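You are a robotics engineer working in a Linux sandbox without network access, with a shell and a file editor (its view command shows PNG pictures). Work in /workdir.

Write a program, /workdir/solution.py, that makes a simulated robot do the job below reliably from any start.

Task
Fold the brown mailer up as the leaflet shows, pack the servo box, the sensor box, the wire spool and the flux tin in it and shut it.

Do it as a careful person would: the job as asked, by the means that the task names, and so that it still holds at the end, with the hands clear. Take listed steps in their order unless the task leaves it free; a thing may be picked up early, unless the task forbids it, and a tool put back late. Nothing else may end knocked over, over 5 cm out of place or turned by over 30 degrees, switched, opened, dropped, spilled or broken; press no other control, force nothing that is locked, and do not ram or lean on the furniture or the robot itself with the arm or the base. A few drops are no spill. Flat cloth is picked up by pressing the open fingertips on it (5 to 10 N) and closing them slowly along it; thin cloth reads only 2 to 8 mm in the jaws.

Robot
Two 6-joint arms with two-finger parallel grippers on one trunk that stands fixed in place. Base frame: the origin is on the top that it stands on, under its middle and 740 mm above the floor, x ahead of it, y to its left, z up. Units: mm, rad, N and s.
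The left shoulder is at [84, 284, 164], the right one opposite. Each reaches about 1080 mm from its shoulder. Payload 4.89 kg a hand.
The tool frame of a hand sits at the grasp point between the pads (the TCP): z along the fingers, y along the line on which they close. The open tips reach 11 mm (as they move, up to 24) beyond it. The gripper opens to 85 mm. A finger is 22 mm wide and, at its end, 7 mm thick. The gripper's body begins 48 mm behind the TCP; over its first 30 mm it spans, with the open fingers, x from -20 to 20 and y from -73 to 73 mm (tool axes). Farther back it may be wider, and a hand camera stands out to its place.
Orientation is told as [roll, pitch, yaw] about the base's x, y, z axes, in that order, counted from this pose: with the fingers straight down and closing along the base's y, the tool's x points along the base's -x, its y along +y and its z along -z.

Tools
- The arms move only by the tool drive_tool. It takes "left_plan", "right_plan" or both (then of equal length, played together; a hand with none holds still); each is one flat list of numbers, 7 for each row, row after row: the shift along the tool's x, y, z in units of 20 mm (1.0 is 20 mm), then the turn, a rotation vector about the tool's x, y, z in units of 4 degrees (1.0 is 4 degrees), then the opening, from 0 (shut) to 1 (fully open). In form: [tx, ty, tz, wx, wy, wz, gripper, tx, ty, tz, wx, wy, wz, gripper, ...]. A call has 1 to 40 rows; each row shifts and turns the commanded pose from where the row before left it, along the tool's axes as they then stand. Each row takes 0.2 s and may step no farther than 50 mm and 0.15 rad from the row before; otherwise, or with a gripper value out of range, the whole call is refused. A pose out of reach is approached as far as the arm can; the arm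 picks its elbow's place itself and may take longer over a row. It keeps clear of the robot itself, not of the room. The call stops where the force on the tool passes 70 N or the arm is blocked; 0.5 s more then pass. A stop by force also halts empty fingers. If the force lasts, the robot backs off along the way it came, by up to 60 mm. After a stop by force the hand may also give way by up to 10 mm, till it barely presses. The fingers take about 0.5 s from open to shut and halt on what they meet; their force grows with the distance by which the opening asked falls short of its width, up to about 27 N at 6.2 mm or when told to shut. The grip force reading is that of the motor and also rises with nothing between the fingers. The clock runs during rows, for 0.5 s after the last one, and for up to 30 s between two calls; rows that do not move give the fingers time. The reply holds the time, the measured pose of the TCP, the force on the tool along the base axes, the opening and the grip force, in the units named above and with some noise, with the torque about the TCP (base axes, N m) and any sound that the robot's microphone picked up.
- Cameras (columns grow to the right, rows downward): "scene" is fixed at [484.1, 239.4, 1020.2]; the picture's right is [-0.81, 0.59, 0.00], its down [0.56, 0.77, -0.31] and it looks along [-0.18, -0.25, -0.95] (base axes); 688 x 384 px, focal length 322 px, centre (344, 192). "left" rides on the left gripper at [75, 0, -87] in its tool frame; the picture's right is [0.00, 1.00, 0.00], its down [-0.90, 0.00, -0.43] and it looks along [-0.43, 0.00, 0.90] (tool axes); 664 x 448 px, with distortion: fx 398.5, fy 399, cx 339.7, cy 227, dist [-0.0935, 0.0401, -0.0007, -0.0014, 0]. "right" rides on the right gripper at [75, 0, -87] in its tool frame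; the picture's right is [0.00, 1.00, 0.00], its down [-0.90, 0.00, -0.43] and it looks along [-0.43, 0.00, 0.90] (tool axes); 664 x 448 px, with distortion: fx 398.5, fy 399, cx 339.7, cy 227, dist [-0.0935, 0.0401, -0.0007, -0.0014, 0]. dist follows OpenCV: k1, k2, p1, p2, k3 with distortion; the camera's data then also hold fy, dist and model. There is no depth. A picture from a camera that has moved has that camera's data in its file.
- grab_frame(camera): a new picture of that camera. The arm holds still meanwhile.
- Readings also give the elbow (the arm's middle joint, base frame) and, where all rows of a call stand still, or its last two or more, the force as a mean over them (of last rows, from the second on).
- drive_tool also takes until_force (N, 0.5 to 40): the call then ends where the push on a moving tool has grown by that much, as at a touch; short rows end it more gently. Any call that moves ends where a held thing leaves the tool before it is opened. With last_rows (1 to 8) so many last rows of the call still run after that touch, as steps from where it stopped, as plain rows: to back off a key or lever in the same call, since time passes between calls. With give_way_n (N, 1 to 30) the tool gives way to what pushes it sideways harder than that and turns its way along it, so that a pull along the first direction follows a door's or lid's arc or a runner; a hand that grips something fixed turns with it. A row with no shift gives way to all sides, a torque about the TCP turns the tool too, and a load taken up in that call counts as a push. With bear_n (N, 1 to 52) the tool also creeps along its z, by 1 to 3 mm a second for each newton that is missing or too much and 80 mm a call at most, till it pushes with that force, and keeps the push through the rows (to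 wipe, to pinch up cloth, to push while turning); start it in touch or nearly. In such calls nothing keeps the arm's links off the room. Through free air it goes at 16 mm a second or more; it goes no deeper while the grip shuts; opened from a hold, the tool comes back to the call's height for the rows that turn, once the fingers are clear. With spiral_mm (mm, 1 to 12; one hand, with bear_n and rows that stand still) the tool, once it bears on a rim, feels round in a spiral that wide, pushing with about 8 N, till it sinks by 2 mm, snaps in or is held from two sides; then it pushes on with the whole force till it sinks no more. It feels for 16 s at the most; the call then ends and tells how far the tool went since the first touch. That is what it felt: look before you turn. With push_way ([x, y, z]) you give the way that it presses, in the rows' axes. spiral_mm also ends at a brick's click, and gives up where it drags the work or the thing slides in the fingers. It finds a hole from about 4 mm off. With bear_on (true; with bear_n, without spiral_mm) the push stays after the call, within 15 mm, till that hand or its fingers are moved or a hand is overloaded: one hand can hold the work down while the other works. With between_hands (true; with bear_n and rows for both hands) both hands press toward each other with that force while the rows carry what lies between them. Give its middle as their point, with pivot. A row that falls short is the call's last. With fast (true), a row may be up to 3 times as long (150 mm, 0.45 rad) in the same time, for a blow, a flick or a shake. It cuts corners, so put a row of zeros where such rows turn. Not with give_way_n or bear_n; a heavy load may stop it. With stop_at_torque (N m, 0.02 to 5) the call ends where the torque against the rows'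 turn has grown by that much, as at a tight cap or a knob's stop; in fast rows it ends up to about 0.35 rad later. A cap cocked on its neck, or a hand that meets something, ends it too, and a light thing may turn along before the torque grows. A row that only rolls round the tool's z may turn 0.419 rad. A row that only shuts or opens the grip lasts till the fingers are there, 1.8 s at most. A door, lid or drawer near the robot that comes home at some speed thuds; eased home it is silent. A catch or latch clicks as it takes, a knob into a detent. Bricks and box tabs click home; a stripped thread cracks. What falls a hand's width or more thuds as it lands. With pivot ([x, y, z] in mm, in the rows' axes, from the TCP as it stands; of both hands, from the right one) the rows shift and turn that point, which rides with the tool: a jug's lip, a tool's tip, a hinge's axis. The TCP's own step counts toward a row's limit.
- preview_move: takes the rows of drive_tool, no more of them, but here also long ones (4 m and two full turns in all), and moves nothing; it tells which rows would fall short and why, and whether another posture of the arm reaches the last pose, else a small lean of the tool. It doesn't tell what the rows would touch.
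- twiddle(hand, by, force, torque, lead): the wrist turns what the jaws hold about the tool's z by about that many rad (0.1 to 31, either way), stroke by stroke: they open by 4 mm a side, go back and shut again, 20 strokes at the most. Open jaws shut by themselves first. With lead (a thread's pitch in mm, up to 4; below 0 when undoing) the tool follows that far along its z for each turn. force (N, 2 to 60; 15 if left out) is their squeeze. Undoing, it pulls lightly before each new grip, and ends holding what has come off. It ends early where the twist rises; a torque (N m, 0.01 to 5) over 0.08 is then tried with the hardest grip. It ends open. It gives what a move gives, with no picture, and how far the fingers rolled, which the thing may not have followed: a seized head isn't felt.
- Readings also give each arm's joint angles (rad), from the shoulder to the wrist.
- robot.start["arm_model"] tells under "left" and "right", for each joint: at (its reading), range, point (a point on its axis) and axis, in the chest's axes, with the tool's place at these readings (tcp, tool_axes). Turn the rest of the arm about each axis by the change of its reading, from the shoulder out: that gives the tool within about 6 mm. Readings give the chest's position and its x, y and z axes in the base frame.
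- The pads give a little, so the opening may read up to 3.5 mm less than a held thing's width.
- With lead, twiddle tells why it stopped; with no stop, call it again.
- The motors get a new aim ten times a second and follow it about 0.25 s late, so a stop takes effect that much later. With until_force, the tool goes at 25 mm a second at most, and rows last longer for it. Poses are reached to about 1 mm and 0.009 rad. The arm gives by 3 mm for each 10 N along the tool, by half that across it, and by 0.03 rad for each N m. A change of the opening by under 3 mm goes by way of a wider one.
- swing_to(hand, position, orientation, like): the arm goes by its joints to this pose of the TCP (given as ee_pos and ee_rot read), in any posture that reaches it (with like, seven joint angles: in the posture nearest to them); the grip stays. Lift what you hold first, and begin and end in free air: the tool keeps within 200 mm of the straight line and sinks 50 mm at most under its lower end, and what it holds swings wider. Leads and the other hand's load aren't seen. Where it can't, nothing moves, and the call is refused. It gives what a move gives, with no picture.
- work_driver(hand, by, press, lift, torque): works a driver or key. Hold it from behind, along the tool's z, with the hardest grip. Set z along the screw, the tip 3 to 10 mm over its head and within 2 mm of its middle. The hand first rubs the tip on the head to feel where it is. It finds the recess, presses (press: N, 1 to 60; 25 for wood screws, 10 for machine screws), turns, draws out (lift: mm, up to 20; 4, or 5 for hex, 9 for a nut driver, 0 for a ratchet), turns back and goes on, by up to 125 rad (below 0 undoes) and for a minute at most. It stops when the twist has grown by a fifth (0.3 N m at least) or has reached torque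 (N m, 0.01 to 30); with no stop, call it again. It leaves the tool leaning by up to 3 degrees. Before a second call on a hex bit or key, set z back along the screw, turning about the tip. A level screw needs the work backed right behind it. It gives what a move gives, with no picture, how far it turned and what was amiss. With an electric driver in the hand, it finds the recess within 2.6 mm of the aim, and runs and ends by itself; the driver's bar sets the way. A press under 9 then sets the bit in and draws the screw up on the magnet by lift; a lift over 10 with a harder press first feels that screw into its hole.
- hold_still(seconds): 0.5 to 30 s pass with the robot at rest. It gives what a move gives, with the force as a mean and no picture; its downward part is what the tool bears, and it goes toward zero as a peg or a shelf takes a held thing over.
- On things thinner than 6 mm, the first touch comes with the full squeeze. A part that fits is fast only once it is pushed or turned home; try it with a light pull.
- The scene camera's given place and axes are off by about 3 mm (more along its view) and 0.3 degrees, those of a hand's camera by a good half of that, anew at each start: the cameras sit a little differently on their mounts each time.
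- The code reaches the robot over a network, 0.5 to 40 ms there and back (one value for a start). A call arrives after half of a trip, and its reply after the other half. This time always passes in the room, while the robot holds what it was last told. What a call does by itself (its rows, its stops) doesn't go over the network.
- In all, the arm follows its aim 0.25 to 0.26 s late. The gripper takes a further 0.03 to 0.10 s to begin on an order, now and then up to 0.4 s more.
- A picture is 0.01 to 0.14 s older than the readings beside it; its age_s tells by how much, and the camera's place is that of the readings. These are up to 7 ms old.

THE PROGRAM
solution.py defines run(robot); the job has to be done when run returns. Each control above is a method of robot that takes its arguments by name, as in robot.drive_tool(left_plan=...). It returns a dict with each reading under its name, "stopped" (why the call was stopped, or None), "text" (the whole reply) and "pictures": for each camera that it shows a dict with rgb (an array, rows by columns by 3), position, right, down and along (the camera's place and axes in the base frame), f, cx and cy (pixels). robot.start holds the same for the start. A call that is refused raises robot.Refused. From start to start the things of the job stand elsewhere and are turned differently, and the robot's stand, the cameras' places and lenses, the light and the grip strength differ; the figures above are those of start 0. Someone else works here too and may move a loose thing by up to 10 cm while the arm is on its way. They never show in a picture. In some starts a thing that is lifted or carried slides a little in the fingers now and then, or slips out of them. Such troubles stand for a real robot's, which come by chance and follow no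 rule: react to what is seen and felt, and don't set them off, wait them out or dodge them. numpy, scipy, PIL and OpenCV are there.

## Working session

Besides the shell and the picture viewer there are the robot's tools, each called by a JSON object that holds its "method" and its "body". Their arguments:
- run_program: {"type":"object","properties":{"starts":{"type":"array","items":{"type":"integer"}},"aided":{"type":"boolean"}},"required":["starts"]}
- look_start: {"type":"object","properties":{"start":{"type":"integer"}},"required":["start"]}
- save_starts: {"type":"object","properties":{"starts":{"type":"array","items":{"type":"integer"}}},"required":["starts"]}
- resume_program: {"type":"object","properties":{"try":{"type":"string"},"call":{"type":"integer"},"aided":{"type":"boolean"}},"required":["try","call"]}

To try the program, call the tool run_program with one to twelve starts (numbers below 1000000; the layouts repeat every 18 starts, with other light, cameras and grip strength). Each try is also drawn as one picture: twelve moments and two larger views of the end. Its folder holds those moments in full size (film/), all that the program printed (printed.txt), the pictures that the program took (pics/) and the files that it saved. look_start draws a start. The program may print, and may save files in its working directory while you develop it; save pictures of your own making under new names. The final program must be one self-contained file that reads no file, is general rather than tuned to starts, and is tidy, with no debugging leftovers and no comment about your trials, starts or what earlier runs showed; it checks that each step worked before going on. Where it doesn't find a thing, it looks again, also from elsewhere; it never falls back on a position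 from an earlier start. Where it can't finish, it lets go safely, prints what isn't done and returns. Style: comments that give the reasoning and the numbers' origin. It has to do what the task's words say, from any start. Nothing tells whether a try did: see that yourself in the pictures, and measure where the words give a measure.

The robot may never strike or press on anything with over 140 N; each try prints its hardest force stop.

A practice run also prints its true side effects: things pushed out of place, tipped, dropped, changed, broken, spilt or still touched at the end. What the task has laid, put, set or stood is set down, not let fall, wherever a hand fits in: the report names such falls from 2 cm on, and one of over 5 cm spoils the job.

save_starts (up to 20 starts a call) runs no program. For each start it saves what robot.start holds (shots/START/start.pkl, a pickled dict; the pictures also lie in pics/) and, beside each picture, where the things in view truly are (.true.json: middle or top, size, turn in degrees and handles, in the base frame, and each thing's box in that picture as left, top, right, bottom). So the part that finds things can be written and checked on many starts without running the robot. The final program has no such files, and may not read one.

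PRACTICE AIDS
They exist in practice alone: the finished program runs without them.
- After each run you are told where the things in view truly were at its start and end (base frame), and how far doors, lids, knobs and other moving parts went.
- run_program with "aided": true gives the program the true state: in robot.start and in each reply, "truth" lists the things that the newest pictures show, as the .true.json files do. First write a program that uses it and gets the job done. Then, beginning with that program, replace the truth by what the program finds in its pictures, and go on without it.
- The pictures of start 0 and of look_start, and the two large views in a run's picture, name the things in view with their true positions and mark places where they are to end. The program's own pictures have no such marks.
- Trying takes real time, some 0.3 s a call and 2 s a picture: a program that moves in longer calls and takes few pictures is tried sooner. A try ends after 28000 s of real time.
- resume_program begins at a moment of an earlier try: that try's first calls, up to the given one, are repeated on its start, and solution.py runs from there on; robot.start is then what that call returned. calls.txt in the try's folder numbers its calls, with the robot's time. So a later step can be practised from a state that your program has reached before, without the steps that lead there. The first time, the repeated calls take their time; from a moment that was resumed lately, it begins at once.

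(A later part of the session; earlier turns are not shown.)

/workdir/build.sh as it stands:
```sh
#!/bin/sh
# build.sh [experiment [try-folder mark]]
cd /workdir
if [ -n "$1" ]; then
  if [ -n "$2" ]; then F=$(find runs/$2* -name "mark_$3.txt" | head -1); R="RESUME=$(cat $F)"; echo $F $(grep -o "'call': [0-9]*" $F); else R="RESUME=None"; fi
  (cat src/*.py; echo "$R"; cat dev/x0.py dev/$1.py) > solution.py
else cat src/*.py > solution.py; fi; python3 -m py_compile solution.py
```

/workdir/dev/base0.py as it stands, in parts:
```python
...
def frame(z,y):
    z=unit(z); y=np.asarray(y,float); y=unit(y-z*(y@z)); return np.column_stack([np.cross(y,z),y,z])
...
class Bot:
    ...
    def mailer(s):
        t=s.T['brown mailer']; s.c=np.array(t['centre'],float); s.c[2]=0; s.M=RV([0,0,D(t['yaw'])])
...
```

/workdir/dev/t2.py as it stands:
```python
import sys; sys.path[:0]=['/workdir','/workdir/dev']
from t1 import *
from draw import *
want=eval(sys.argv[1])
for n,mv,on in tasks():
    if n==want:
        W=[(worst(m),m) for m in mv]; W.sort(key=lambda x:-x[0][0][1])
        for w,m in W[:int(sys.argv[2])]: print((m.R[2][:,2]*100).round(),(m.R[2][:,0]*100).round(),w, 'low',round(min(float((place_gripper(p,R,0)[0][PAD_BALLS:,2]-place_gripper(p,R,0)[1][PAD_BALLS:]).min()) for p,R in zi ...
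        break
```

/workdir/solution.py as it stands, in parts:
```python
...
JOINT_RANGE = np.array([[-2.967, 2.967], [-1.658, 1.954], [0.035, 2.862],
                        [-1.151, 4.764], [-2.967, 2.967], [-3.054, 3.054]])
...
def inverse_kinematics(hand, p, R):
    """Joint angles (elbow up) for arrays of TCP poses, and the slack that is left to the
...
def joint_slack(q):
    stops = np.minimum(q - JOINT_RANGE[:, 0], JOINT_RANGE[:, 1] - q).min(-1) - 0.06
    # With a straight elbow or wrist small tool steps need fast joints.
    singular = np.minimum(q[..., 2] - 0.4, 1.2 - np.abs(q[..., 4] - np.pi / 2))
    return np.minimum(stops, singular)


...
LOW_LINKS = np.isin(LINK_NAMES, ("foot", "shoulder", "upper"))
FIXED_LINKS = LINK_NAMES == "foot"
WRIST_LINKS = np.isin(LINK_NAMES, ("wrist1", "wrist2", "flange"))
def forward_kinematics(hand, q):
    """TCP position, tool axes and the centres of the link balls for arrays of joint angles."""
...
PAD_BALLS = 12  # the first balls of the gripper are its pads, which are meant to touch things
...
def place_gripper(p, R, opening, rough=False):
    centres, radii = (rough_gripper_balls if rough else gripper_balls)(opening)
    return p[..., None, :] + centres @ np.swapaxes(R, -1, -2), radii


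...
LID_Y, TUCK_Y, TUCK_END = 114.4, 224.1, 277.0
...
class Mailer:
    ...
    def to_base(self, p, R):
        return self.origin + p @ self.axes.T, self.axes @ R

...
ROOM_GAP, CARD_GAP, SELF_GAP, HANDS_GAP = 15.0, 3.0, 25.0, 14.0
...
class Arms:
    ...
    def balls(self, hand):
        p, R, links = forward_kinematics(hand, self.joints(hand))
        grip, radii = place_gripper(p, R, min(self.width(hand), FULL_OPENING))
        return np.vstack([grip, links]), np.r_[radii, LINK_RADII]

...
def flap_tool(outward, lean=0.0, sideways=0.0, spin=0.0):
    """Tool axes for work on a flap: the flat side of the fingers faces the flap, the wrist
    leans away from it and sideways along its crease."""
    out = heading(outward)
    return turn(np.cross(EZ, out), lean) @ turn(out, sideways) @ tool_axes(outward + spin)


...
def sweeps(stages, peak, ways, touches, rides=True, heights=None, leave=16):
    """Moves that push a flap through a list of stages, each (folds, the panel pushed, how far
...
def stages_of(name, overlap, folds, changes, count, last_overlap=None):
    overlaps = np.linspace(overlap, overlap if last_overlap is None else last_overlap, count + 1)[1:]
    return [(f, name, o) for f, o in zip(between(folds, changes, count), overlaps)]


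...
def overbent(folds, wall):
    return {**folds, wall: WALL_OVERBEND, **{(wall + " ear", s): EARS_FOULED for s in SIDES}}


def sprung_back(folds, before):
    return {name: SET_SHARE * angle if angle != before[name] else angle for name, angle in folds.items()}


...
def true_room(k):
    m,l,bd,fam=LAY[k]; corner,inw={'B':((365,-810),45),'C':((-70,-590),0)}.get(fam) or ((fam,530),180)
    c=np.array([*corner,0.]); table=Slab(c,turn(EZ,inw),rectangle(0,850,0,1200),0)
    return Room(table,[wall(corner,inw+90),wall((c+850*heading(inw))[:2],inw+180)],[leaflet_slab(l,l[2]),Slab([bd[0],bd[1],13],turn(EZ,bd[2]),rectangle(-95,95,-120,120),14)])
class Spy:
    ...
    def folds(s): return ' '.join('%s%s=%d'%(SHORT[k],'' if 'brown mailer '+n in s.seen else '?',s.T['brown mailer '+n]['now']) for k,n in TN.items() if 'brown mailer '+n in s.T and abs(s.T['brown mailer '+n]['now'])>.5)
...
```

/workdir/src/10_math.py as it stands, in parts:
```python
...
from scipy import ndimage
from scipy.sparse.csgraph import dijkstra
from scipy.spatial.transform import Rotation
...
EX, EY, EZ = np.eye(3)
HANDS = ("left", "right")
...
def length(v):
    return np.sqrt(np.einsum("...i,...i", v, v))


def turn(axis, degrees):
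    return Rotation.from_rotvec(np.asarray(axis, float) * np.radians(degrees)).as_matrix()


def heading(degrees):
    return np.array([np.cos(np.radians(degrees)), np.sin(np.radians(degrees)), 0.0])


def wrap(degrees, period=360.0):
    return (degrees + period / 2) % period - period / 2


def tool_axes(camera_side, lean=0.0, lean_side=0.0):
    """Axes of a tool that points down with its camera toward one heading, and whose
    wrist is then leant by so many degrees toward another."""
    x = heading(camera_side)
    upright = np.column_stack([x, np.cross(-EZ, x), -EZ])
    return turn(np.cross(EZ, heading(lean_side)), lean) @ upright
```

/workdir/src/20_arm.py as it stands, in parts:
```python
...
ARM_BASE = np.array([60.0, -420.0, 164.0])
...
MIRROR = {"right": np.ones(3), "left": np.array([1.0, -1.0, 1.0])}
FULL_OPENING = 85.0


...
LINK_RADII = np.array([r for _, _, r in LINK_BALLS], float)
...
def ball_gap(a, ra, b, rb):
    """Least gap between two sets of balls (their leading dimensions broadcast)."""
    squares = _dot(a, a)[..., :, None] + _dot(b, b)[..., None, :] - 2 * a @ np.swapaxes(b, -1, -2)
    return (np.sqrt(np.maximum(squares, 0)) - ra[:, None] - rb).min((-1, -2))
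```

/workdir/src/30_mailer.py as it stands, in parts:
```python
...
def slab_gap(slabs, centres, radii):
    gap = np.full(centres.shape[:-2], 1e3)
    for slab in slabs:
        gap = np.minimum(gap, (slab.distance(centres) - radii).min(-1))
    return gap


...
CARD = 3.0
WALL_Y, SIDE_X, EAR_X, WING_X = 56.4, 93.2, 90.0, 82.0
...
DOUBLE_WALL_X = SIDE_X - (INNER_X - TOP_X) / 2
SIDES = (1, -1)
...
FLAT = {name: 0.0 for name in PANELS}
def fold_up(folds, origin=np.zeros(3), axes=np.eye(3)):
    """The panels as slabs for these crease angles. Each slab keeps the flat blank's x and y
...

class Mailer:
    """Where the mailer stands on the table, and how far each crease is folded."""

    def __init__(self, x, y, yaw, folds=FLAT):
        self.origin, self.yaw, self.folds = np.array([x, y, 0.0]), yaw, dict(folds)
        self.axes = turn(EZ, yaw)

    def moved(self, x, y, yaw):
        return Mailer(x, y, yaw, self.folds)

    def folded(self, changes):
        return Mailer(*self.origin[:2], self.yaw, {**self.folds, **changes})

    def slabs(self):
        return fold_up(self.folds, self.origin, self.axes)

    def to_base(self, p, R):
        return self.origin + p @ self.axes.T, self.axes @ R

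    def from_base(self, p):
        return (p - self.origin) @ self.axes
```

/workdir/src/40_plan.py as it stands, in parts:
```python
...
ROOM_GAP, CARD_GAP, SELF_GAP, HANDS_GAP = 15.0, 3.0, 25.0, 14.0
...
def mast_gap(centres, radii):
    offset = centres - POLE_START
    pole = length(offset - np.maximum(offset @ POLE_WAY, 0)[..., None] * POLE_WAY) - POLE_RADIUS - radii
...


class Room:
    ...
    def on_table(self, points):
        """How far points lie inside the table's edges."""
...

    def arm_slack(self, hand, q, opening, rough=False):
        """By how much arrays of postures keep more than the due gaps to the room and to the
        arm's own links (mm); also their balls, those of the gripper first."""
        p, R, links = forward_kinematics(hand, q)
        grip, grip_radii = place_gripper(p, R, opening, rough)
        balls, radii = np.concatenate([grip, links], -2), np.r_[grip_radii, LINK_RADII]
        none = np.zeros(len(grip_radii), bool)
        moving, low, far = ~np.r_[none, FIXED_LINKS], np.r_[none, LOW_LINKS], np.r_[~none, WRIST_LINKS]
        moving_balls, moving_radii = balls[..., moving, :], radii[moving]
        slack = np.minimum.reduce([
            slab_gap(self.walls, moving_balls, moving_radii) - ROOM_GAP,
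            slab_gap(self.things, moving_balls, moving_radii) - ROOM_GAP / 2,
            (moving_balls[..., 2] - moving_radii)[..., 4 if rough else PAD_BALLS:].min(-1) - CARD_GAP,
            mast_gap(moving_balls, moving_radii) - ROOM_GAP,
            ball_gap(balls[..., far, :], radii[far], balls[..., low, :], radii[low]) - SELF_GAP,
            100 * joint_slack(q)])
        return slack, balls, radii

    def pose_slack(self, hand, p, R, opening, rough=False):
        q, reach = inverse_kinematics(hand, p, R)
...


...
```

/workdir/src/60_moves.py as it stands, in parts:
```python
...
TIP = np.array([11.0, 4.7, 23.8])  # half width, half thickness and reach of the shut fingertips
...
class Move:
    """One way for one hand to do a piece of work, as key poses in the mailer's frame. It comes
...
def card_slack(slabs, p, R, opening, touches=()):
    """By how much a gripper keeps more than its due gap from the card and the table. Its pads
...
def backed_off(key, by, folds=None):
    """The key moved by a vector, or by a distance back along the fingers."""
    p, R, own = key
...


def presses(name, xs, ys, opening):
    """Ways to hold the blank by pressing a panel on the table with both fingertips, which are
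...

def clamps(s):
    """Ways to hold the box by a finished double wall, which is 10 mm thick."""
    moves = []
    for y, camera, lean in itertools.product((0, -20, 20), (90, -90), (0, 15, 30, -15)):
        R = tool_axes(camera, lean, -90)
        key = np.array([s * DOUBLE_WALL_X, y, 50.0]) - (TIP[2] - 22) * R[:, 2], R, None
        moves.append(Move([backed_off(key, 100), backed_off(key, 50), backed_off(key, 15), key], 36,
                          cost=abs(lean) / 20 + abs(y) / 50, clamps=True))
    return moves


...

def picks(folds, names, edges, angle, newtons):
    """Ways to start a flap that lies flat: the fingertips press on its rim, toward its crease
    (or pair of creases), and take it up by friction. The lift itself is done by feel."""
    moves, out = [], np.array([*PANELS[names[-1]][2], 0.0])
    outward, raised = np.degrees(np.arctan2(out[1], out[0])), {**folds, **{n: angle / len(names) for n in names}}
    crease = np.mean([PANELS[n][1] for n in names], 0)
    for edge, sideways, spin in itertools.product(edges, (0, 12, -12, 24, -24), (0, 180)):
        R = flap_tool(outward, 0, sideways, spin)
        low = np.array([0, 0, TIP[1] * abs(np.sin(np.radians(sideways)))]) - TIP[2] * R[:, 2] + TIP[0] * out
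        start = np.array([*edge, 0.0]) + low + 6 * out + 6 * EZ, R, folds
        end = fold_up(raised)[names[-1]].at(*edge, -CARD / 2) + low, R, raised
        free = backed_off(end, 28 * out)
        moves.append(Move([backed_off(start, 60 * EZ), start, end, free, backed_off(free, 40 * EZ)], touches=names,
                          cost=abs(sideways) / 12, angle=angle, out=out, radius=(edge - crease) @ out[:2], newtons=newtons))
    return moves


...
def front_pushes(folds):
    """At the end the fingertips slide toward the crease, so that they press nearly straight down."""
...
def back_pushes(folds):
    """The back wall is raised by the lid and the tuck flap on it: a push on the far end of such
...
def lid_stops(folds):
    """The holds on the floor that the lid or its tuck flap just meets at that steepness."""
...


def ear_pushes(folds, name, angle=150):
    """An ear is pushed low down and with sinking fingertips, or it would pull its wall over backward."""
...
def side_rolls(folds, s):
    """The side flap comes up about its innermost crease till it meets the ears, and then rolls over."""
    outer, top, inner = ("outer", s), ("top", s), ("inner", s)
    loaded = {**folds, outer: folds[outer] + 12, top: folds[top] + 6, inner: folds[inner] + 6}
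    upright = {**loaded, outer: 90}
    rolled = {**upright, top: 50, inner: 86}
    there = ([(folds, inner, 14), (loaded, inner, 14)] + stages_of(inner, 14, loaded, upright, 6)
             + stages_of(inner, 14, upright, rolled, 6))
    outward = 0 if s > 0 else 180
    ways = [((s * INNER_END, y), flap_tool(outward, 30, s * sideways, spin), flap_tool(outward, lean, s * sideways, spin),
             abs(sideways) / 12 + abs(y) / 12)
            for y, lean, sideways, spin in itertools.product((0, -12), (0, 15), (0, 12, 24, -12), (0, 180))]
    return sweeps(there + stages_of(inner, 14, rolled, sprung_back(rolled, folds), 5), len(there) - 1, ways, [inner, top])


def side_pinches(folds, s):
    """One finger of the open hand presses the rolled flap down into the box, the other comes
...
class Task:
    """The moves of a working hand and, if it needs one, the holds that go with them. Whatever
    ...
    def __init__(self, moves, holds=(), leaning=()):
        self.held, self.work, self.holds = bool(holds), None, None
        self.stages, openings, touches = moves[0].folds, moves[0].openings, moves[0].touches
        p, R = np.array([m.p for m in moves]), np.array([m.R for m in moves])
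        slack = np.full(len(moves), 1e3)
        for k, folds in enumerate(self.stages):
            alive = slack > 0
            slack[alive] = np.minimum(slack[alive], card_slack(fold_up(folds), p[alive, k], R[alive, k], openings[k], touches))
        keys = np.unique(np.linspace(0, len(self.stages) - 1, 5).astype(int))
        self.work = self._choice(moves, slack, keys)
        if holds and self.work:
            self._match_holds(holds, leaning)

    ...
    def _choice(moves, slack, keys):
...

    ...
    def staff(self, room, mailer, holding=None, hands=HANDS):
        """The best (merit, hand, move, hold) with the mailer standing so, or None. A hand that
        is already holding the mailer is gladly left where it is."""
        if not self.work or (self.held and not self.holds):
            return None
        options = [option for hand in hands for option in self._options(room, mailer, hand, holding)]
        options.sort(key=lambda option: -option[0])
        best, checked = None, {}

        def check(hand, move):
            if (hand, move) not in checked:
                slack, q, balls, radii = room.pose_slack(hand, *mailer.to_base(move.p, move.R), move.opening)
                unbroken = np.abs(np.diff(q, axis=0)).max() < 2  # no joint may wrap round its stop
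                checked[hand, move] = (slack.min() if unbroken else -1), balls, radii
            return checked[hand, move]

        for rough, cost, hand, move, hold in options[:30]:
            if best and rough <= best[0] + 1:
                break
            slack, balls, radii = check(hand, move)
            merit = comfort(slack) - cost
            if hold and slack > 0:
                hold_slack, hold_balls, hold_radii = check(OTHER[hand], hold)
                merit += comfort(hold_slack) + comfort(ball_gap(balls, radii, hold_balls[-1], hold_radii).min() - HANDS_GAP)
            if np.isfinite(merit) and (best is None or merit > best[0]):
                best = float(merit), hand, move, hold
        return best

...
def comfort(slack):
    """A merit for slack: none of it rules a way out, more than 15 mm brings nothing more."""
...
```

```bash
cd /workdir; python3 - <<'E'
import re
def sub(f,a,b):
    s=open(f).read(); assert s.count(a)==1,(f,a,s.count(a)); open(f,'w').write(s.replace(a,b))
# outline points
sub('src/30_mailer.py','''class Mailer:''','''def rim_points(folds):
    """Points along the outlines of all panels, in the mailer's frame."""
    points = []
    for slab in fold_up(folds).values():
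        corners = slab.corners()
        for a, b in zip(corners, np.roll(corners, -1, 0)):
            points += list(np.linspace(a, b, int(length(b - a) / 40) + 1, endpoint=False))
    return np.array(points)


def placed(places, points):
    """Points of the mailer's frame in the base frame, for an array of places (x, y, yaw)."""
    axes = Rotation.from_rotvec(np.radians(places[:, 2:]) * EZ).as_matrix()
    return places[:, None] * [1, 1, 0] + points @ np.swapaxes(axes, 1, 2), axes


class Mailer:''')
sub('src/30_mailer.py','''        self.axes = turn(EZ, yaw)
''','''        self.place, self.axes = np.array([x, y, yaw], float), turn(EZ, yaw)
''')
sub('src/40_plan.py','''    def arm_slack(''','''    def card_slack(self, points):
        """By how much arrays of the mailer's rim points keep more than the due gap to what stands about.
        Flat card passes under the mast's foot."""
        radii = np.full(points.shape[-2], ROOM_GAP * 0.8)
        raised = points.reshape(-1, len(radii), 3)[0, :, 2] > 2 * CARD
        feet = np.hypot(points[..., 0] - ARM_BASE[0], np.abs(points[..., 1]) + ARM_BASE[1]) - FOOT_RADIUS - radii
        slack = np.minimum(slab_gap(self.walls + self.things, points, radii), feet.min(-1))
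        return np.minimum(slack, mast_gap(points[..., raised, :], radii[raised])) if raised.any() else slack

    def arm_slack(''')
sub('src/20_arm.py','''FULL_OPENING = 85.0
''','''FULL_OPENING, FOOT_RADIUS = 85.0, 75.0
''')
s=open('src/60_moves.py').read()
a=s.index('def clamps(s):'); b=s.index('def picks(')
s=s[:a]+'''def clamps(middles, along, opening, leans=(0, 15, 30, -15, -30)):
    """Ways to hold the mailer by gripping the upper half of an upright wall that runs along a heading."""
    moves = []
    for middle, camera, lean in itertools.product(middles, (0, 180), leans):
        R = tool_axes(along + camera, lean, along)
        key = np.array([*middle, 28.0]) - TIP[2] * R[:, 2], R, None
        moves.append(Move([backed_off(key, 100), backed_off(key, 55), backed_off(key, 15), key], opening,
                          cost=abs(lean) / 25, clamps=True))
    return moves


ON_FLOOR = presses("floor", (-54, -27, 0, 27, 54), (-28, 0, 28), 54)
ON_LID = presses("lid", (-30, 0, 30), (180, 200), 54)
ON_FRONT = clamps([(x, -WALL_Y) for x in (-50, -28, 28, 50)], 0, 26)
ON_DOUBLE_WALL = {s: clamps([(s * DOUBLE_WALL_X, y) for y in (0, -20, 20)], 90, 36) for s in SIDES}


'''+s[b:]
s=s.replace('''    loaded = {**folds, outer: folds[outer] + 12, top: folds[top] + 6, inner: folds[inner] + 6}
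    upright = {**loaded, outer: 90}''','''    loaded = {**folds, outer: max(folds[outer], 12) + 2, top: folds[top] + 6, inner: folds[inner] + 5}
    upright = {**loaded, outer: 90}''')
s=s.replace('''there = ([(folds, inner, 14), (loaded, inner, 14)] + stages_of''','''there = ([(loaded, inner, 14)] + stages_of''')
s=s.replace('''        self.work = self._choice(moves, slack, keys)
''','''        self.work = self._choice(moves, slack, keys)
        self.rims = np.vstack([rim_points(self.stages[k]) for k in keys])
''')
s=s.replace('''        options = [option for hand in hands''','''        if room.card_slack(mailer.origin + self.rims @ mailer.axes.T) < -8:
            return None
        options = [option for hand in hands''')
s=s.replace('''                unbroken = np.abs''','''                links = mailer.from_base(balls[:, -len(LINK_RADII):])
                slack = np.minimum(slack, ball_gap(links, LINK_RADII, self.rims, np.zeros(len(self.rims))) - ROOM_GAP)
                unbroken = np.abs''')
open('src/60_moves.py','w').write(s)
E
cat > src/65_places.py <<'E'
# ---------------------------------------------------------------------------- choosing a place
GRID = np.array([25.0, 25.0, 10.0])  # steps in x, y and yaw
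SWEEP = np.array([1.0, 1.0, 2.0])  # mm that count for one of each


class Places:
    """The places on a grid round the present one to which the mailer can be slid over the table."""

    def __init__(self, room, mailer, grips, holding=None):
        turns = range(36) if grips[0].clamps else [0]
        cells = np.array(list(itertools.product(range(-22, 23), range(-22, 23), turns)))
        places = mailer.place + cells * GRID
        rims = rim_points(mailer.folds)
        # From a tight spot the mailer may be taken anywhere that is no tighter.
        least = min(0, room.card_slack(mailer.origin + rims @ mailer.axes.T))
        free = room.on_table(places * [1, 1, 0]) >= min(75, room.on_table(mailer.origin))
        for some in (rims[::12], rims):
            chunks = np.array_split(places[free], free.sum() // 1000 + 1)
            free[free] = np.concatenate([room.card_slack(placed(chunk, some)[0]) for chunk in chunks]) >= least - 0.01
        cells, self.places = cells[free], places[free]
        index = np.full((47, 47, 36), -1)
        index[tuple(cells.T)] = np.arange(len(cells))
        self.start = index[0, 0, 0]
        steps = np.array([step for step in itertools.product((-1, 0, 1), repeat=3) if step > (0, 0, 0)])
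        neighbours = index[tuple(((cells[:, None] + steps) % index.shape).T)].T
        first, step = np.nonzero(neighbours >= 0)
        second, legs = neighbours[first, step], length(steps * GRID * SWEEP)[step]
        self.costs, self.ways = np.full(len(cells), np.inf), {}
        for hand, grip in itertools.product(HANDS, grips):
            if self._slack(room, hand, grip, mailer.place[None], slice(None), False)[0].min() < 0:
                continue
            slack, q = self._slack(room, hand, grip, self.places, [0, 3], True)
            slack = slack.min(1)
            slack[self.start] = max(slack[self.start], 1)
            good = (np.minimum(slack[first], slack[second]) > 0) & (np.abs(q[first, 1] - q[second, 1]).max(1) < 1)
            weights = legs * (1 - comfort(np.maximum(slack[second], 1)))
            graph = csr_matrix((weights[good], (first[good], second[good])), (len(cells),) * 2)
            costs, before = dijkstra(graph, False, self.start, return_predecessors=True)
            costs += 100 * grip.cost + (0 if holding == (hand, grip) else 250)
            self.ways.update({i: (hand, grip, before) for i in np.flatnonzero(costs < self.costs)})
            self.costs = np.minimum(self.costs, costs)

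    @staticmethod
    def _slack(room, hand, grip, places, keys, rough):
        p, axes = placed(places, grip.p[keys])
        return room.pose_slack(hand, p, axes[:, None] @ grip.R[keys], grip.opening, rough)[:2]

    def best(self, merit_at, good_enough, tries=150):
        """The (merit, hand, grip, chain of places) that leads to a place of high merit, or None.
        Places are sampled, near ones first, and later more and more around the best so far."""
        rng, best, untried = np.random.default_rng(0), None, np.isfinite(self.costs)
        for attempt in range(4 * tries):
            if not untried.any() or (best and (best[0] > good_enough or attempt > tries)):
                break
            weights = untried / (self.costs + 100) ** 2
            if best and attempt % 2:
                offsets = self.places - self.places[best[1]]
                offsets[:, 2] = wrap(offsets[:, 2])
                weights = untried / (length(offsets * SWEEP) + 20) ** 6
            i = rng.choice(len(weights), p=weights / weights.sum())
            untried[i] = False
            merit = merit_at(self.places[i]) - self.costs[i] / 500
            if np.isfinite(merit) and (best is None or merit > best[0]):
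                best = merit, i
        if best is None:
            return None
        hand, grip, before = self.ways[best[1]]
        chain = [best[1]]
        while chain[-1] != self.start:
            chain.append(before[chain[-1]])
        return best[0], hand, grip, self.places[chain[::-1]]


E
sed -i 's/from scipy.sparse.csgraph import dijkstra/from scipy.sparse import csr_matrix\nfrom scipy.sparse.csgraph import dijkstra/' src/10_math.py
cat > dev/t1.py <<'E'
import sys; sys.path[:0]=['/workdir','/workdir/dev']
from solution import *
def tasks():
    f=dict(FLAT); FL=ON_FLOOR
    yield 'pick front',f,picks(f,['front'],[(x,-114.5) for x in (-55,-32,32,55)],50,13),FL
    f={**f,'front':20}; yield 'push front',f,front_pushes(f),FL
    f={**f,'front':88,('front ear',1):-14,('front ear',-1):-14}
    yield 'pick tuck',f,picks(f,['tuck'],[(x,277) for x in (-30,0,30)],55,12),ON_LID
    f={**f,'tuck':25}; yield 'push back',f,back_pushes(f),lid_stops(f)
    f={**f,'back':88,'lid':-30,('back ear',1):-14,('back ear',-1):-14}
    for s in SIDES:
        for e in ('back ear','front ear'):
            yield (e,s),f,ear_pushes(f,(e,s)),ON_FRONT
            f={**f,(e,s):88}
    for s in SIDES:
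        H=ON_FRONT+([] if s>0 else ON_DOUBLE_WALL[1])
        yield ('roll',s),f,side_rolls(f,s),H
        f={**f,('inner',s):55,('top',s):20,('outer',s):53}
        yield ('pinch',s),f,side_pinches(f,s),H
        f={**f,('inner',s):90,('top',s):90,('outer',s):90,('front ear',s):90,('back ear',s):90,'front':88,'back':88}
def TT():
    for n,f,mv,on in tasks(): yield n,f,Task(mv,on,('lid','tuck') if n=='push back' else ()),len(mv)
if __name__=='__main__':
  room=true_room(2)
  for n,f,T,k in TT():
    out=[]; t1=time.time()
    for m in [Mailer(323,-148,96)]+[Mailer(270,-60,a) for a in range(0,360,30)]:
        st=T.staff(room,m); out.append('%4.0f%s'%(st[0],st[1][0]) if st else '   - ')
    print('%-17s'%(n,),k,T.work and len(T.work.moves),T.holds and len(T.holds.moves),''.join(out),'%.2fs'%(time.time()-t1))
E
./build.sh x3; export OMP_NUM_THREADS=1 OPENBLAS_NUM_THREADS=1; python3 dev/t1.py
```

```text
pick front        40 40 772    0l   -    -    -    -    0l   0l  -0l   0l   -    -   -1l   -  1.18s
push front        72 72 145    0l   -    -    -    -    0l   0l   0l  -1r   -    -   -2r   -  0.93s
pick tuck         30 30 276   -2r   -    -    -    -   -2r   -   -2r  -1r   -    -    -    -  0.56s
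push back         54 9 5    -    -    -    -    -    -    -    -    -    -    -    -    -  0.52s
('back ear', 1)   108 9 40   -3l  -3l  -5l   -    -    -    -    -    -    -    -   -5r  -3l 0.63s
('front ear', 1)  108 14 34   -4l  -4l  -4l   -    -    -   -6r   -    -    -    -   -4r  -4l 0.72s
('back ear', -1)  108 9 40    -    -    -    -    -   -4r  -4r  -3r  -3l   -    -    -    -  0.60s
('front ear', -1) 108 14 34   -4r  -8r   -    -    -   -4r  -4l  -4l  -4l   -    -    -    -  0.89s
('roll', 1)       32 32 16   -1l  -0l  -0l  -0l   -    -    -    -   -3r   -    -   -0r  -1r 1.10s
('pinch', 1)      16 13 19   -2l  -2l  -2l  -3l  -3l  -5l  -3l  -2r  -2r   -    -   -2r  -3l 0.73s
('roll', -1)      32 32 30    -    -    -    -   -2r   0r   0r   0l   0l  -0l   -    -    -  1.46s
('pinch', -1)     16 13 33   -2r  -2r  -2r  -2r  -2r  -2r  -2r  -2l  -2l  -2l  -2l  -5l  -2l 1.30s
```

```bash
cd /workdir; cat > dev/why.py <<'E'
import sys; sys.path[:0]=['/workdir','/workdir/dev']
from solution import *
def why(room,hand,p,R,opening):
    q,reach=inverse_kinematics(hand,p,R); p,R,links=forward_kinematics(hand,q); grip,gr=place_gripper(p,R,opening)
    balls,radii=np.concatenate([grip,links],-2),np.r_[gr,LINK_RADII]; none=np.zeros(len(gr),bool)
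    moving,low,far=~np.r_[none,FIXED_LINKS],np.r_[none,LOW_LINKS],np.r_[~none,WRIST_LINKS]; mb,mr=balls[...,moving,:],radii[moving]
    js=np.minimum(q-JOINT_RANGE[:,0],JOINT_RANGE[:,1]-q).min(0)
    d=dict(wall=slab_gap(room.walls,mb,mr)-ROOM_GAP,thing=slab_gap(room.things,mb,mr)-ROOM_GAP/2,table=(mb[...,2]-mr)[...,PAD_BALLS:].min(-1)-CARD_GAP,
      mast=mast_gap(mb,mr)-ROOM_GAP,self=ball_gap(balls[...,far,:],radii[far],balls[...,low,:],radii[low])-SELF_GAP,joint=100*joint_slack(q),reach=100*reach,jump=100*(2-np.abs(np.diff(q,axis=0)).max(1)))
    return ' '.join('%s=%d@%d'%(k,v.min(),v.argmin())+('(q%d)'%(js.argmin()+1) if k=='joint' else '') for k,v in d.items() if v.min()<8)
if __name__=='__main__':
    from t1 import *
    want=eval(sys.argv[1]); m=Mailer(*eval(sys.argv[2])); room=true_room(int(sys.argv[3]) if len(sys.argv)>3 else 2)
    for n,f,mv,on in tasks():
        if n==want:
            T=Task(mv,on,('lid','tuck') if n=='push back' else ())
            print('card',room.card_slack(m.origin+T.rims@m.axes.T))
            for i,x in enumerate(T.work.moves): print(x.p[2].round(),(x.R[2][:,2]*100).round(),(x.R[2][:,0]*100).round(),(x.R[-3][:,2]*100).round(),(T.pair_slack[i]>0).sum(),[why(room,h,*m.to_base(x.p,x.R),x.opening) for h in HANDS])
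            for x in T.holds.moves[:12]: print('H',x.p[3].round(),(x.R[2][:,2]*100).round(),(x.R[2][:,0]*100).round(),[why(room,h,*m.to_base(x.p,x.R),x.opening) for h in HANDS])
            break
E
sed -i 's/for n,mv,on in tasks/for n,f,mv,on in tasks/' dev/t2.py
export OMP_NUM_THREADS=1 OPENBLAS_NUM_THREADS=1; python3 dev/why.py "'push back'" "(270,-60,180)"; python3 dev/t2.py "'push back'" 30;  python3 dev/t2.py "('back ear',1)" 40
```

```text
card 66.21758039748983
[  0. 286.  26.] [ -0. -42. -91.] [  0.  91. -42.] [ -0. -42. -91.] 2 ['joint=-40@0(q3) reach=-40@0', 'mast=7@3 self=-29@3 joint=-2@2(q3) reach=-2@2']
[  8. 286.  25.] [-34. -40. -85.] [  0.  91. -42.] [-34. -40. -85.] 2 ['mast=-29@0 joint=-34@0(q3) reach=-34@0', 'thing=-71@6 mast=-81@3 self=-120@1 joint=-13@1(q6) reach=-61@29 jump=-415@1']
[ -8. 286.  25.] [ 34. -40. -85.] [  0.  91. -42.] [ 34. -40. -85.] 2 ['joint=-40@0(q3) reach=-40@0', '']
[-35. 286.  26.] [ -0. -42. -91.] [  0.  91. -42.] [ -0. -42. -91.] 2 ['joint=-40@0(q3) reach=-40@0', 'self=3@2 joint=3@2(q3) reach=3@2']
[-27. 286.  25.] [-34. -40. -85.] [  0.  91. -42.] [-34. -40. -85.] 1 ['mast=-14@0 joint=-40@0(q3) reach=-40@0', 'thing=-60@29 mast=-84@4 self=-100@0 joint=-14@0(q6) reach=-30@29 jump=-394@0']
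[-43. 286.  25.] [ 34. -40. -85.] [  0.  91. -42.] [ 34. -40. -85.] 3 ['joint=-40@0(q3) reach=-40@0', '']
[ 35. 286.  26.] [ -0. -42. -91.] [  0.  91. -42.] [ -0. -42. -91.] 2 ['mast=3@0 joint=-40@0(q3) reach=-40@0', 'mast=-55@3 self=-76@3 joint=-5@2(q3) reach=-5@2']
[ 43. 286.  25.] [-34. -40. -85.] [  0.  91. -42.] [-34. -40. -85.] 3 ['mast=-42@0 joint=-24@0(q3) reach=-24@0', 'thing=-64@5 mast=-76@3 self=-119@1 joint=-11@14(q3) reach=-90@3 jump=-412@1']
[ 27. 286.  25.] [ 34. -40. -85.] [  0.  91. -42.] [ 34. -40. -85.] 1 ['joint=-40@0(q3) reach=-40@0', 'self=1@3']
H [-54.  -9.  26.] [  0.  47. -88.] [ 0. 88. 47.] ['', '']
H [-27.  -9.  26.] [  0.  47. -88.] [ 0. 88. 47.] ['', '']
H [-0. -9. 26.] [  0.  47. -88.] [ 0. 88. 47.] ['', '']
H [27. -9. 26.] [  0.  47. -88.] [ 0. 88. 47.] ['', '']
H [54. -9. 26.] [  0.  47. -88.] [ 0. 88. 47.] ['', '']
[ -0. -42. -91.] [  0.  91. -42.] [(23, 8.7, 'lid', 29), (24, 10.7, 'tuck', 29), (26, 11.0, 'tuck', 12)] low 33.2
[ -0. -42. -91.] [  0.  91. -42.] [(23, 8.7, 'lid', 29), (24, 10.7, 'tuck', 29), (26, 11.0, 'tuck', 12)] low 33.2
[ -0. -42. -91.] [  0.  91. -42.] [(23, 8.7, 'lid', 29), (24, 10.7, 'tuck', 29), (26, 11.0, 'tuck', 12)] low 33.2
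[-34. -40. -85.] [  0.  91. -42.] [(23, 6.5, 'lid', 29), (24, 6.5, 'tuck', 29), (26, 7.3, 'tuck', 13)] low 26.0
[ 34. -40. -85.] [  0.  91. -42.] [(23, 6.5, 'lid', 29), (24, 6.5, 'tuck', 29), (26, 7.3, 'tuck', 12)] low 26.0
[-34. -40. -85.] [  0.  91. -42.] [(23, 6.5, 'lid', 29), (24, 6.5, 'tuck', 29), (26, 7.3, 'tuck', 13)] low 26.0
[ 34. -40. -85.] [  0.  91. -42.] [(23, 6.5, 'lid', 29), (24, 6.5, 'tuck', 29), (26, 7.3, 'tuck', 12)] low 26.0
[-34. -40. -85.] [  0.  91. -42.] [(23, 6.5, 'lid', 29), (24, 6.5, 'tuck', 29), (26, 7.3, 'tuck', 13)] low 26.0
[ 34. -40. -85.] [  0.  91. -42.] [(23, 6.5, 'lid', 29), (24, 6.5, 'tuck', 29), (26, 7.3, 'tuck', 12)] low 26.0
[ -0. -42. -91.] [  0.  91. -42.] [(23, -16.4, 'lid', 29), (22, -8.6, 'lid', 29), (24, -3.5, 'tuck', 29)] low 33.2
[ -0. -42. -91.] [  0.  91. -42.] [(23, -16.4, 'lid', 29), (22, -8.6, 'lid', 29), (24, -3.5, 'tuck', 29)] low 33.2
[ -0. -42. -91.] [  0.  91. -42.] [(23, -16.4, 'lid', 29), (22, -8.6, 'lid', 29), (24, -3.5, 'tuck', 29)] low 33.2
[-34. -40. -85.] [  0.  91. -42.] [(23, -17.6, 'lid', 29), (22, -9.9, 'lid', 29), (24, -7.3, 'tuck', 29)] low 26.0
[ 34. -40. -85.] [  0.  91. -42.] [(23, -17.6, 'lid', 29), (22, -9.9, 'lid', 29), (24, -7.3, 'tuck', 29)] low 26.0
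[-34. -40. -85.] [  0.  91. -42.] [(23, -17.6, 'lid', 29), (22, -9.9, 'lid', 29), (24, -7.3, 'tuck', 29)] low 26.0
[ 34. -40. -85.] [  0.  91. -42.] [(23, -17.6, 'lid', 29), (22, -9.9, 'lid', 29), (24, -7.3, 'tuck', 29)] low 26.0
[-34. -40. -85.] [  0.  91. -42.] [(23, -17.6, 'lid', 29), (22, -9.9, 'lid', 29), (24, -7.3, 'tuck', 29)] low 26.0
[ 34. -40. -85.] [  0.  91. -42.] [(23, -17.6, 'lid', 29), (22, -9.9, 'lid', 29), (24, -7.3, 'tuck', 29)] low 26.0
[ -0. -21. -98.] [  0.  98. -21.] [(23, -18.0, 'lid', 29), (24, -13.5, 'tuck', 29), (22, -8.6, 'lid', 29)] low 37.8
[ -0. -21. -98.] [  0.  98. -21.] [(23, -18.0, 'lid', 29), (24, -13.5, 'tuck', 29), (22, -8.6, 'lid', 29)] low 37.8
[ -0. -21. -98.] [  0.  98. -21.] [(23, -18.0, 'lid', 29), (24, -13.5, 'tuck', 29), (22, -8.6, 'lid', 29)] low 37.8
[-34. -20. -92.] [  0.  98. -21.] [(23, -19.1, 'lid', 29), (24, -17.1, 'tuck', 29), (22, -9.9, 'lid', 29)] low 30.0
[ 34. -20. -92.] [  0.  98. -21.] [(23, -19.1, 'lid', 29), (24, -17.1, 'tuck', 29), (22, -9.9, 'lid', 29)] low 30.0
[-34. -20. -92.] [  0.  98. -21.] [(23, -19.1, 'lid', 29), (24, -17.1, 'tuck', 29), (22, -9.9, 'lid', 29)] low 30.0
[ 34. -20. -92.] [  0.  98. -21.] [(23, -19.1, 'lid', 29), (24, -17.1, 'tuck', 29), (22, -9.9, 'lid', 29)] low 30.0
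[-34. -20. -92.] [  0.  98. -21.] [(23, -19.1, 'lid', 29), (24, -17.1, 'tuck', 29), (22, -9.9, 'lid', 29)] low 30.0
[ 34. -20. -92.] [  0.  98. -21.] [(23, -19.1, 'lid', 29), (24, -17.1, 'tuck', 29), (22, -9.9, 'lid', 29)] low 30.0
[-34. -20. -92.] [ -0. -98.  21.] [(20, -22.1, 'tuck', 31), (19, -19.2, 'tuck', 31), (18, -16.5, 'tuck', 31)] low 30.0
[ 34. -20. -92.] [ -0. -98.  21.] [(20, -22.1, 'tuck', 31), (19, -19.2, 'tuck', 31), (18, -16.5, 'tuck', 31)] low 30.0
[-34. -40. -85.] [ -0. -91.  42.] [(20, -22.1, 'tuck', 31), (19, -19.2, 'tuck', 31), (18, -16.5, 'tuck', 31)] low 26.0
[-64.   0. -77.] [-66.  50.  56.] [(12, 5.1, ('wing', 1), 17), (3, 6.1, ('wing', 1), 31), (4, 6.9, ('wing', 1), 31)] low 33.2
[-64.   0. -77.] [ 66. -50. -56.] [(12, 5.1, ('wing', 1), 16), (1, 11.6, ('wing', 1), 15), (2, 12.3, ('back ear', 1), 13)] low 33.2
[-57.   0. -82.] [ 82.   0. -57.] [(1, 5.0, ('wing', 1), 29), (12, 5.0, ('back ear', 1), 12), (13, 6.4, 'front', 19)] low 37.2
[-57.   0. -82.] [-82.   0.  57.] [(12, 5.0, ('back ear', 1), 13), (13, 6.4, 'front', 18), (14, 8.3, ('front ear', 1), 18)] low 37.2
[-57.   0. -82.] [-71.  50.  50.] [(3, 3.6, ('wing', 1), 31), (2, 5.2, ('wing', 1), 31), (1, 6.6, ('wing', 1), 14)] low 40.3
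[-64.   0. -77.] [ 38.  87. -32.] [(12, 2.4, ('back ear', 1), 12), (2, 4.4, ('wing', 1), 18), (3, 5.3, ('wing', 1), 18)] low 28.1
[-64.   0. -77.] [-38. -87.  32.] [(12, 2.4, ('back ear', 1), 13), (2, 4.4, ('wing', 1), 19), (3, 5.3, ('wing', 1), 19)] low 28.1
[-57.   0. -82.] [ 71. -50. -50.] [(1, 2.4, ('wing', 1), 29), (2, 7.7, ('wing', 1), 29), (15, 9.8, ('back ear', 1), 13)] low 40.3
[-57.   0. -82.] [ 71.  50. -50.] [(12, 2.0, ('back ear', 1), 12), (13, 3.2, ('back ear', 1), 12), (11, 3.9, ('back ear', 1), 12)] low 33.9
[-57.   0. -82.] [-71. -50.  50.] [(12, 2.0, ('back ear', 1), 13), (13, 3.2, ('back ear', 1), 13), (11, 3.9, ('back ear', 1), 13)] low 33.9
[-64.   0. -77.] [ 38. -87. -32.] [(1, 0.0, ('wing', 1), 17), (12, 8.4, ('wing', 1), 29), (2, 12.2, ('wing', 1), 15)] low 28.1
[-57.   0. -82.] [-41.  87.  29.] [(1, -4.5, ('wing', 1), 16), (5, -0.1, ('wing', 1), 31), (4, 2.3, ('wing', 1), 31)] low 40.2
[-57.   0. -82.] [ 41. -87. -29.] [(1, -4.5, ('wing', 1), 17), (2, 7.4, ('wing', 1), 15), (15, 7.6, ('back ear', 1), 13)] low 40.2
[-57.   0. -82.] [ 41.  87. -29.] [(3, -5.0, ('wing', 1), 18), (2, -3.6, ('wing', 1), 18), (15, 0.8, ('back ear', 1), 12)] low 33.9
[-57.   0. -82.] [-41. -87.  29.] [(3, -5.0, ('wing', 1), 19), (2, -3.6, ('wing', 1), 19), (15, 0.8, ('back ear', 1), 13)] low 33.9
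[-64.   0. -77.] [ 66.  50. -56.] [(12, -5.5, ('wing', 1), 18), (13, -2.9, ('wing', 1), 18), (11, -1.8, ('wing', 1), 18)] low 33.2
[-64.   0. -77.] [-66. -50.  56.] [(12, -5.5, ('wing', 1), 19), (13, -2.9, ('wing', 1), 19), (11, -1.8, ('wing', 1), 19)] low 33.2
[-47.   0. -88.] [ 44. -87. -23.] [(1, -6.1, ('wing', 1), 17), (2, 0.9, ('wing', 1), 15), (12, 8.7, ('back ear', 1), 12)] low 34.2
[-47.   0. -88.] [ 76.  50. -41.] [(12, -6.2, ('back ear', 1), 12), (6, -2.0, ('wing', 1), 18), (13, -1.7, ('wing', 1), 18)] low 37.9
[-47.   0. -88.] [-76. -50.  41.] [(12, -6.2, ('back ear', 1), 13), (6, -2.0, ('wing', 1), 19), (13, -1.7, ('wing', 1), 19)] low 37.9
[-34.   0. -94.] [ 94.   0. -34.] [(1, -6.2, ('wing', 1), 21), (2, -4.1, ('wing', 1), 20), (0, 1.6, ('wing', 1), 5)] low 37.2
[-34.   0. -94.] [-94.   0.  34.] [(1, -6.2, ('wing', 1), 22), (2, -4.1, ('wing', 1), 23), (0, 1.6, ('wing', 1), 6)] low 37.2
[-47.   0. -88.] [-76.  50.  41.] [(12, -6.5, ('wing', 1), 19), (3, -2.7, ('wing', 1), 31), (1, -1.7, ('wing', 1), 22)] low 37.9
[-47.   0. -88.] [ 76. -50. -41.] [(12, -6.5, ('wing', 1), 18), (1, -5.9, ('wing', 1), 29), (2, -4.8, ('wing', 1), 29)] low 37.9
[-34.   0. -94.] [-47.  87.  17.] [(1, -7.0, ('wing', 1), 14), (2, -5.9, ('wing', 1), 14), (4, -4.4, ('wing', 1), 31)] low 40.3
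[-34.   0. -94.] [ 47. -87. -17.] [(1, -7.0, ('wing', 1), 15), (2, -6.8, ('wing', 1), 29), (3, -3.3, ('wing', 1), 29)] low 40.3
[-34.   0. -94.] [ 81.  50. -30.] [(4, -7.1, ('wing', 1), 18), (3, -1.5, ('wing', 1), 18), (5, 1.1, ('wing', 1), 18)] low 34.0
[-34.   0. -94.] [-81. -50.  30.] [(4, -7.1, ('wing', 1), 19), (3, -1.5, ('wing', 1), 19), (5, 1.1, ('wing', 1), 19)] low 34.0
[-64.   0. -77.] [  -0. -100.    0.] [(1, -8.5, ('wing', 1), 19), (12, -3.0, ('wing', 1), 29), (2, -2.4, ('wing', 1), 17)] low 23.7
[-22.  26. -94.] [-83.  46.  32.] [(1, -9.2, ('wing', 1), 23), (0, -2.9, ('wing', 1), 2), (2, -0.0, ('wing', 1), 23)] low 40.8
[-22.  26. -94.] [ 83. -46. -32.] [(1, -9.2, ('wing', 1), 20), (0, -2.9, ('wing', 1), 1), (2, -0.0, ('wing', 1), 20)] low 40.8
[-64.   0. -77.] [  0. 100.  -0.] [(11, -10.6, ('wing', 1), 31), (13, -8.6, ('wing', 1), 31), (1, -8.5, ('wing', 1), 18)] low 23.7
[-34.   0. -94.] [ 81. -50. -30.] [(1, -10.9, ('wing', 1), 29), (2, -9.8, ('wing', 1), 29), (0, -0.7, ('wing', 1), 5)] low 40.3
[-22.  26. -94.] [-46.  82.  34.] [(1, -11.2, ('wing', 1), 14), (3, -2.9, ('wing', 1), 31), (2, -2.8, ('wing', 1), 31)] low 41.6
[-22.  26. -94.] [ 46. -82. -34.] [(1, -11.2, ('wing', 1), 15), (0, -1.7, ('wing', 1), 5), (2, 1.2, ('back ear', 1), 13)] low 41.6
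[-34.   0. -94.] [-81.  50.  30.] [(2, -11.2, 'lid', 31), (1, -8.3, ('wing', 1), 22), (3, -6.5, ('wing', 1), 31)] low 40.3
[-22.  26. -94.] [ 98.   3. -22.] [(1, -11.4, ('wing', 1), 20), (2, -7.5, ('wing', 1), 16), (0, -2.7, ('wing', 1), 4)] low 38.2
[-22.  26. -94.] [-98.  -3.  22.] [(1, -11.4, ('wing', 1), 23), (2, -7.5, ('wing', 1), 17), (0, -2.7, ('wing', 1), 7)] low 38.2
[-57.   0. -82.] [  0. 100.  -0.] [(1, -11.6, ('wing', 1), 18), (2, -7.7, ('wing', 1), 16), (15, 0.9, ('back ear', 1), 12)] low 37.1
[-57.   0. -82.] [  -0. -100.    0.] [(1, -11.6, ('wing', 1), 19), (2, -7.7, ('wing', 1), 17), (15, 0.9, ('back ear', 1), 13)] low 37.1
```

```bash
cd /workdir; cat > dev/frac.py <<'E'
import sys; sys.path[:0]=['/workdir','/workdir/dev']
from solution import *
def free_places(k,folds,n):
    room=true_room(k); rng=np.random.default_rng(0); P=rng.uniform([-450,-600,-180],[600,450,180],(40000,3))
    P=P[room.on_table(P*[1,1,0])>75][:12000]; s=np.concatenate([room.card_slack(placed(c,rim_points(folds))[0]) for c in np.array_split(P,12)])
    return room,P[s>0][:n],(s>0).mean()
def frac(name,T,f,lays=(2,6,8,14,11),n=120,show=0):
    out=[]; t=time.time()
    for k in lays:
        room,P,share=free_places(k,f,n); M=np.array([(T.staff(room,Mailer(*p)) or [-99])[0] for p in P])
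        out.append('L%d %2d/%2d best %5.1f'%(k,(M>-8).sum(),(M>-99).sum(),M.max()))
        if show: print(k,'free %.3f'%share,[tuple(P[i].round().astype(int).tolist()) for i in np.argsort(-M)[:show] if M[i]>-99])
    print('%-20s'%(name,),T.work and len(T.work.moves),T.holds and len(T.holds.moves),' | '.join(out),'%.0fs'%(time.time()-t),flush=True)
E
cat > dev/f1.py <<'E'
from frac import *
SD=sum([presses(("inner", s), (s * 175, s * 198), (-10, 10), 54) for s in SIDES],[])
def back_moves(folds,low,lidstop=None):
    loaded = {**folds, "back": folds["back"] + 12, "lid": folds["lid"] + 9, "tuck": folds["tuck"] + 4}
    up, slid = {**loaded, "back": 92}, {**folds, "back": 105, "lid": 0}
    peak = overbent({**folds,'lid':0}, "back"); rest = sprung_back(peak, folds); eased = {**rest, "back": 112}
    there = ([(folds, "tuck", 15), (loaded, "tuck", 15)] + stages_of("tuck", 15, loaded, up, 8 if low else 3)
             + [({**up, "back": 98}, "lid", 58), ({**slid, "back": 108, "lid": 8}, "lid", 110), ({**slid,'back':120}, "back", 170)]
             + stages_of("back", 170, {**slid,'back':120}, peak, 4, 184))
    back = stages_of("back", 184, peak, eased, 3, 170) + stages_of("back", 170, eased, rest, 2)
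    ways = [((x, TUCK_END), flap_tool(90, lean, sideways, spin), flap_tool(90, last_lean, sideways, spin), abs(sideways) / 20 + abs(x) / 40)
            for x, (lean, last_lean), sideways, spin in itertools.product((0, -35, 35), ((12, 12), (12,25),(25, 25),(35,35)), (0, 20, -20), (0, 180,90,-90))]
    return sweeps(there + back, len(there) - 1, ways, ["tuck", "lid", "back"], leave=16)
def raises(folds):
    loaded = {**folds, "back": folds["back"] + 12, "lid": folds["lid"] + 9, "tuck": folds["tuck"] + 4}
    up={**loaded, "back": 92}; there=[(folds, "tuck", 15), (loaded, "tuck", 15)] + stages_of("tuck", 15, loaded, up, 8)
    ways = [((x, TUCK_END), flap_tool(90, lean, sideways, spin), flap_tool(90, last_lean, sideways, spin), abs(sideways) / 20 + abs(x) / 40)
            for x, (lean, last_lean), sideways, spin in itertools.product((0, -35, 35), ((0,0),(12, 12), (12,25),(25, 25)), (0, 20, -20), (0, 180))]
    return sweeps(there+stages_of('tuck',15,up,{**folds,'back':54},4),len(there)-1,ways,['tuck','lid'])
f={**FLAT,'front':88,'tuck':25,('front ear',1):-14,('front ear',-1):-14}; g={**f,'back':54}
if sys.argv[1]=='0':
    frac('pick front',Task(picks(FLAT,['front'],[(x,-114.5) for x in (-55,-32,32,55)],50,13),ON_FLOOR),FLAT,show=5)
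    frac('pick tuck',Task(picks(f,['tuck'],[(x,277) for x in (-30,0,30)],55,12),ON_LID),f,show=5)
    frac('stop',Task(back_pushes(f),lid_stops(f),('lid','tuck')),f)
    frac('compound',Task(back_moves(f,1),SD),f)
else:
    frac('raise',Task(raises(f),SD+ON_FLOOR),f,show=5)
    frac('over',Task(back_moves(g,0),SD),g,show=5)
E
export OMP_NUM_THREADS=1 OPENBLAS_NUM_THREADS=1; cd dev; python3 f1.py 0 > /tmp/a.txt & python3 f1.py 1; wait; cat /tmp/a.txt
```

```text
2 free 0.070 [(216, -79, -121), (344, -477, -91), (207, -78, -113), (312, -9, -155), (318, -213, -85)]
6 free 0.073 [(216, -79, -121), (207, -78, -113), (289, 29, -121), (235, -247, -90), (214, -296, -46)]
8 free 0.106 [(-242, 68, 104), (-139, 65, 79), (-155, -87, 123), (-208, -2, 134), (-175, -88, 157)]
14 free 0.127 [(-242, 68, 104), (-139, 65, 79), (-208, -2, 134), (-155, -87, 123), (-175, -88, 157)]
11 free 0.049 [(254, 441, -56), (456, 447, 25), (434, 441, 16), (289, 123, 84), (298, 228, 99)]
raise                72 112 L2 69/72 best   0.0 | L6 55/57 best   0.0 | L8 44/44 best   0.0 | L14 40/40 best   0.0 | L11 15/15 best   0.0 64s
2 free 0.105 []
6 free 0.107 []
8 free 0.109 []
14 free 0.107 []
11 free 0.073 []
over                 12 42 L2  0/ 0 best -99.0 | L6  0/ 0 best -99.0 | L8  0/ 0 best -99.0 | L14  0/ 0 best -99.0 | L11  0/ 0 best -99.0 43s
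2 free 0.057 [(341, -139, 32), (303, -91, 180), (304, -182, 0), (343, -91, 75), (317, -6, 172)]
6 free 0.066 [(184, -59, 120), (291, -126, 109), (269, -189, -168), (163, -144, 36), (290, -31, 79)]
8 free 0.135 [(-339, 61, 154), (-290, 19, 71), (-201, -27, 136), (-319, 47, -82), (-241, 7, -83)]
14 free 0.159 [(-339, 61, 154), (72, -44, 103), (-290, 19, 71), (92, -57, 140), (-319, 47, -82)]
11 free 0.050 [(123, 43, 40), (140, 27, 129), (129, 49, 112), (139, 50, 131), (92, 87, 88)]
pick front           40 772 L2 82/83 best   0.0 | L6 70/70 best   0.0 | L8 90/90 best   0.0 | L14 92/92 best   0.0 | L11 79/81 best   0.0 103s
2 free 0.070 [(207, -78, -113), (123, -156, -51), (312, -9, -155), (240, 38, -169), (211, -319, -36)]
6 free 0.073 [(146, -228, -16), (240, 38, -169), (123, -156, -51), (211, -319, -36), (214, -296, -46)]
8 free 0.106 [(-70, -162, 15), (-249, 132, -179), (-187, 172, 145), (-74, 103, 130), (-40, -179, 28)]
14 free 0.127 [(-70, -162, 15), (-249, 132, -179), (-56, -60, -96), (-89, -118, 51), (-150, 118, -88)]
11 free 0.049 [(20, 76, -130), (88, 221, -160), (124, 225, -143), (135, 266, -155), (21, 110, -128)]
pick tuck            30 276 L2 52/52 best  -0.8 | L6 42/42 best  -0.8 | L8 66/69 best  -0.8 | L14 69/71 best  -0.8 | L11 52/55 best  -0.8 61s
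stop                 9 5 L2  0/ 0 best -99.0 | L6  0/ 0 best -99.0 | L8  0/ 0 best -99.0 | L14  0/ 0 best -99.0 | L11  0/ 0 best -99.0 24s
compound             6 42 L2 12/16 best  -5.5 | L6  5/ 8 best  -5.5 | L8  3/ 5 best  -5.5 | L14  3/ 6 best  -5.5 | L11  0/ 0 best -99.0 22s
```

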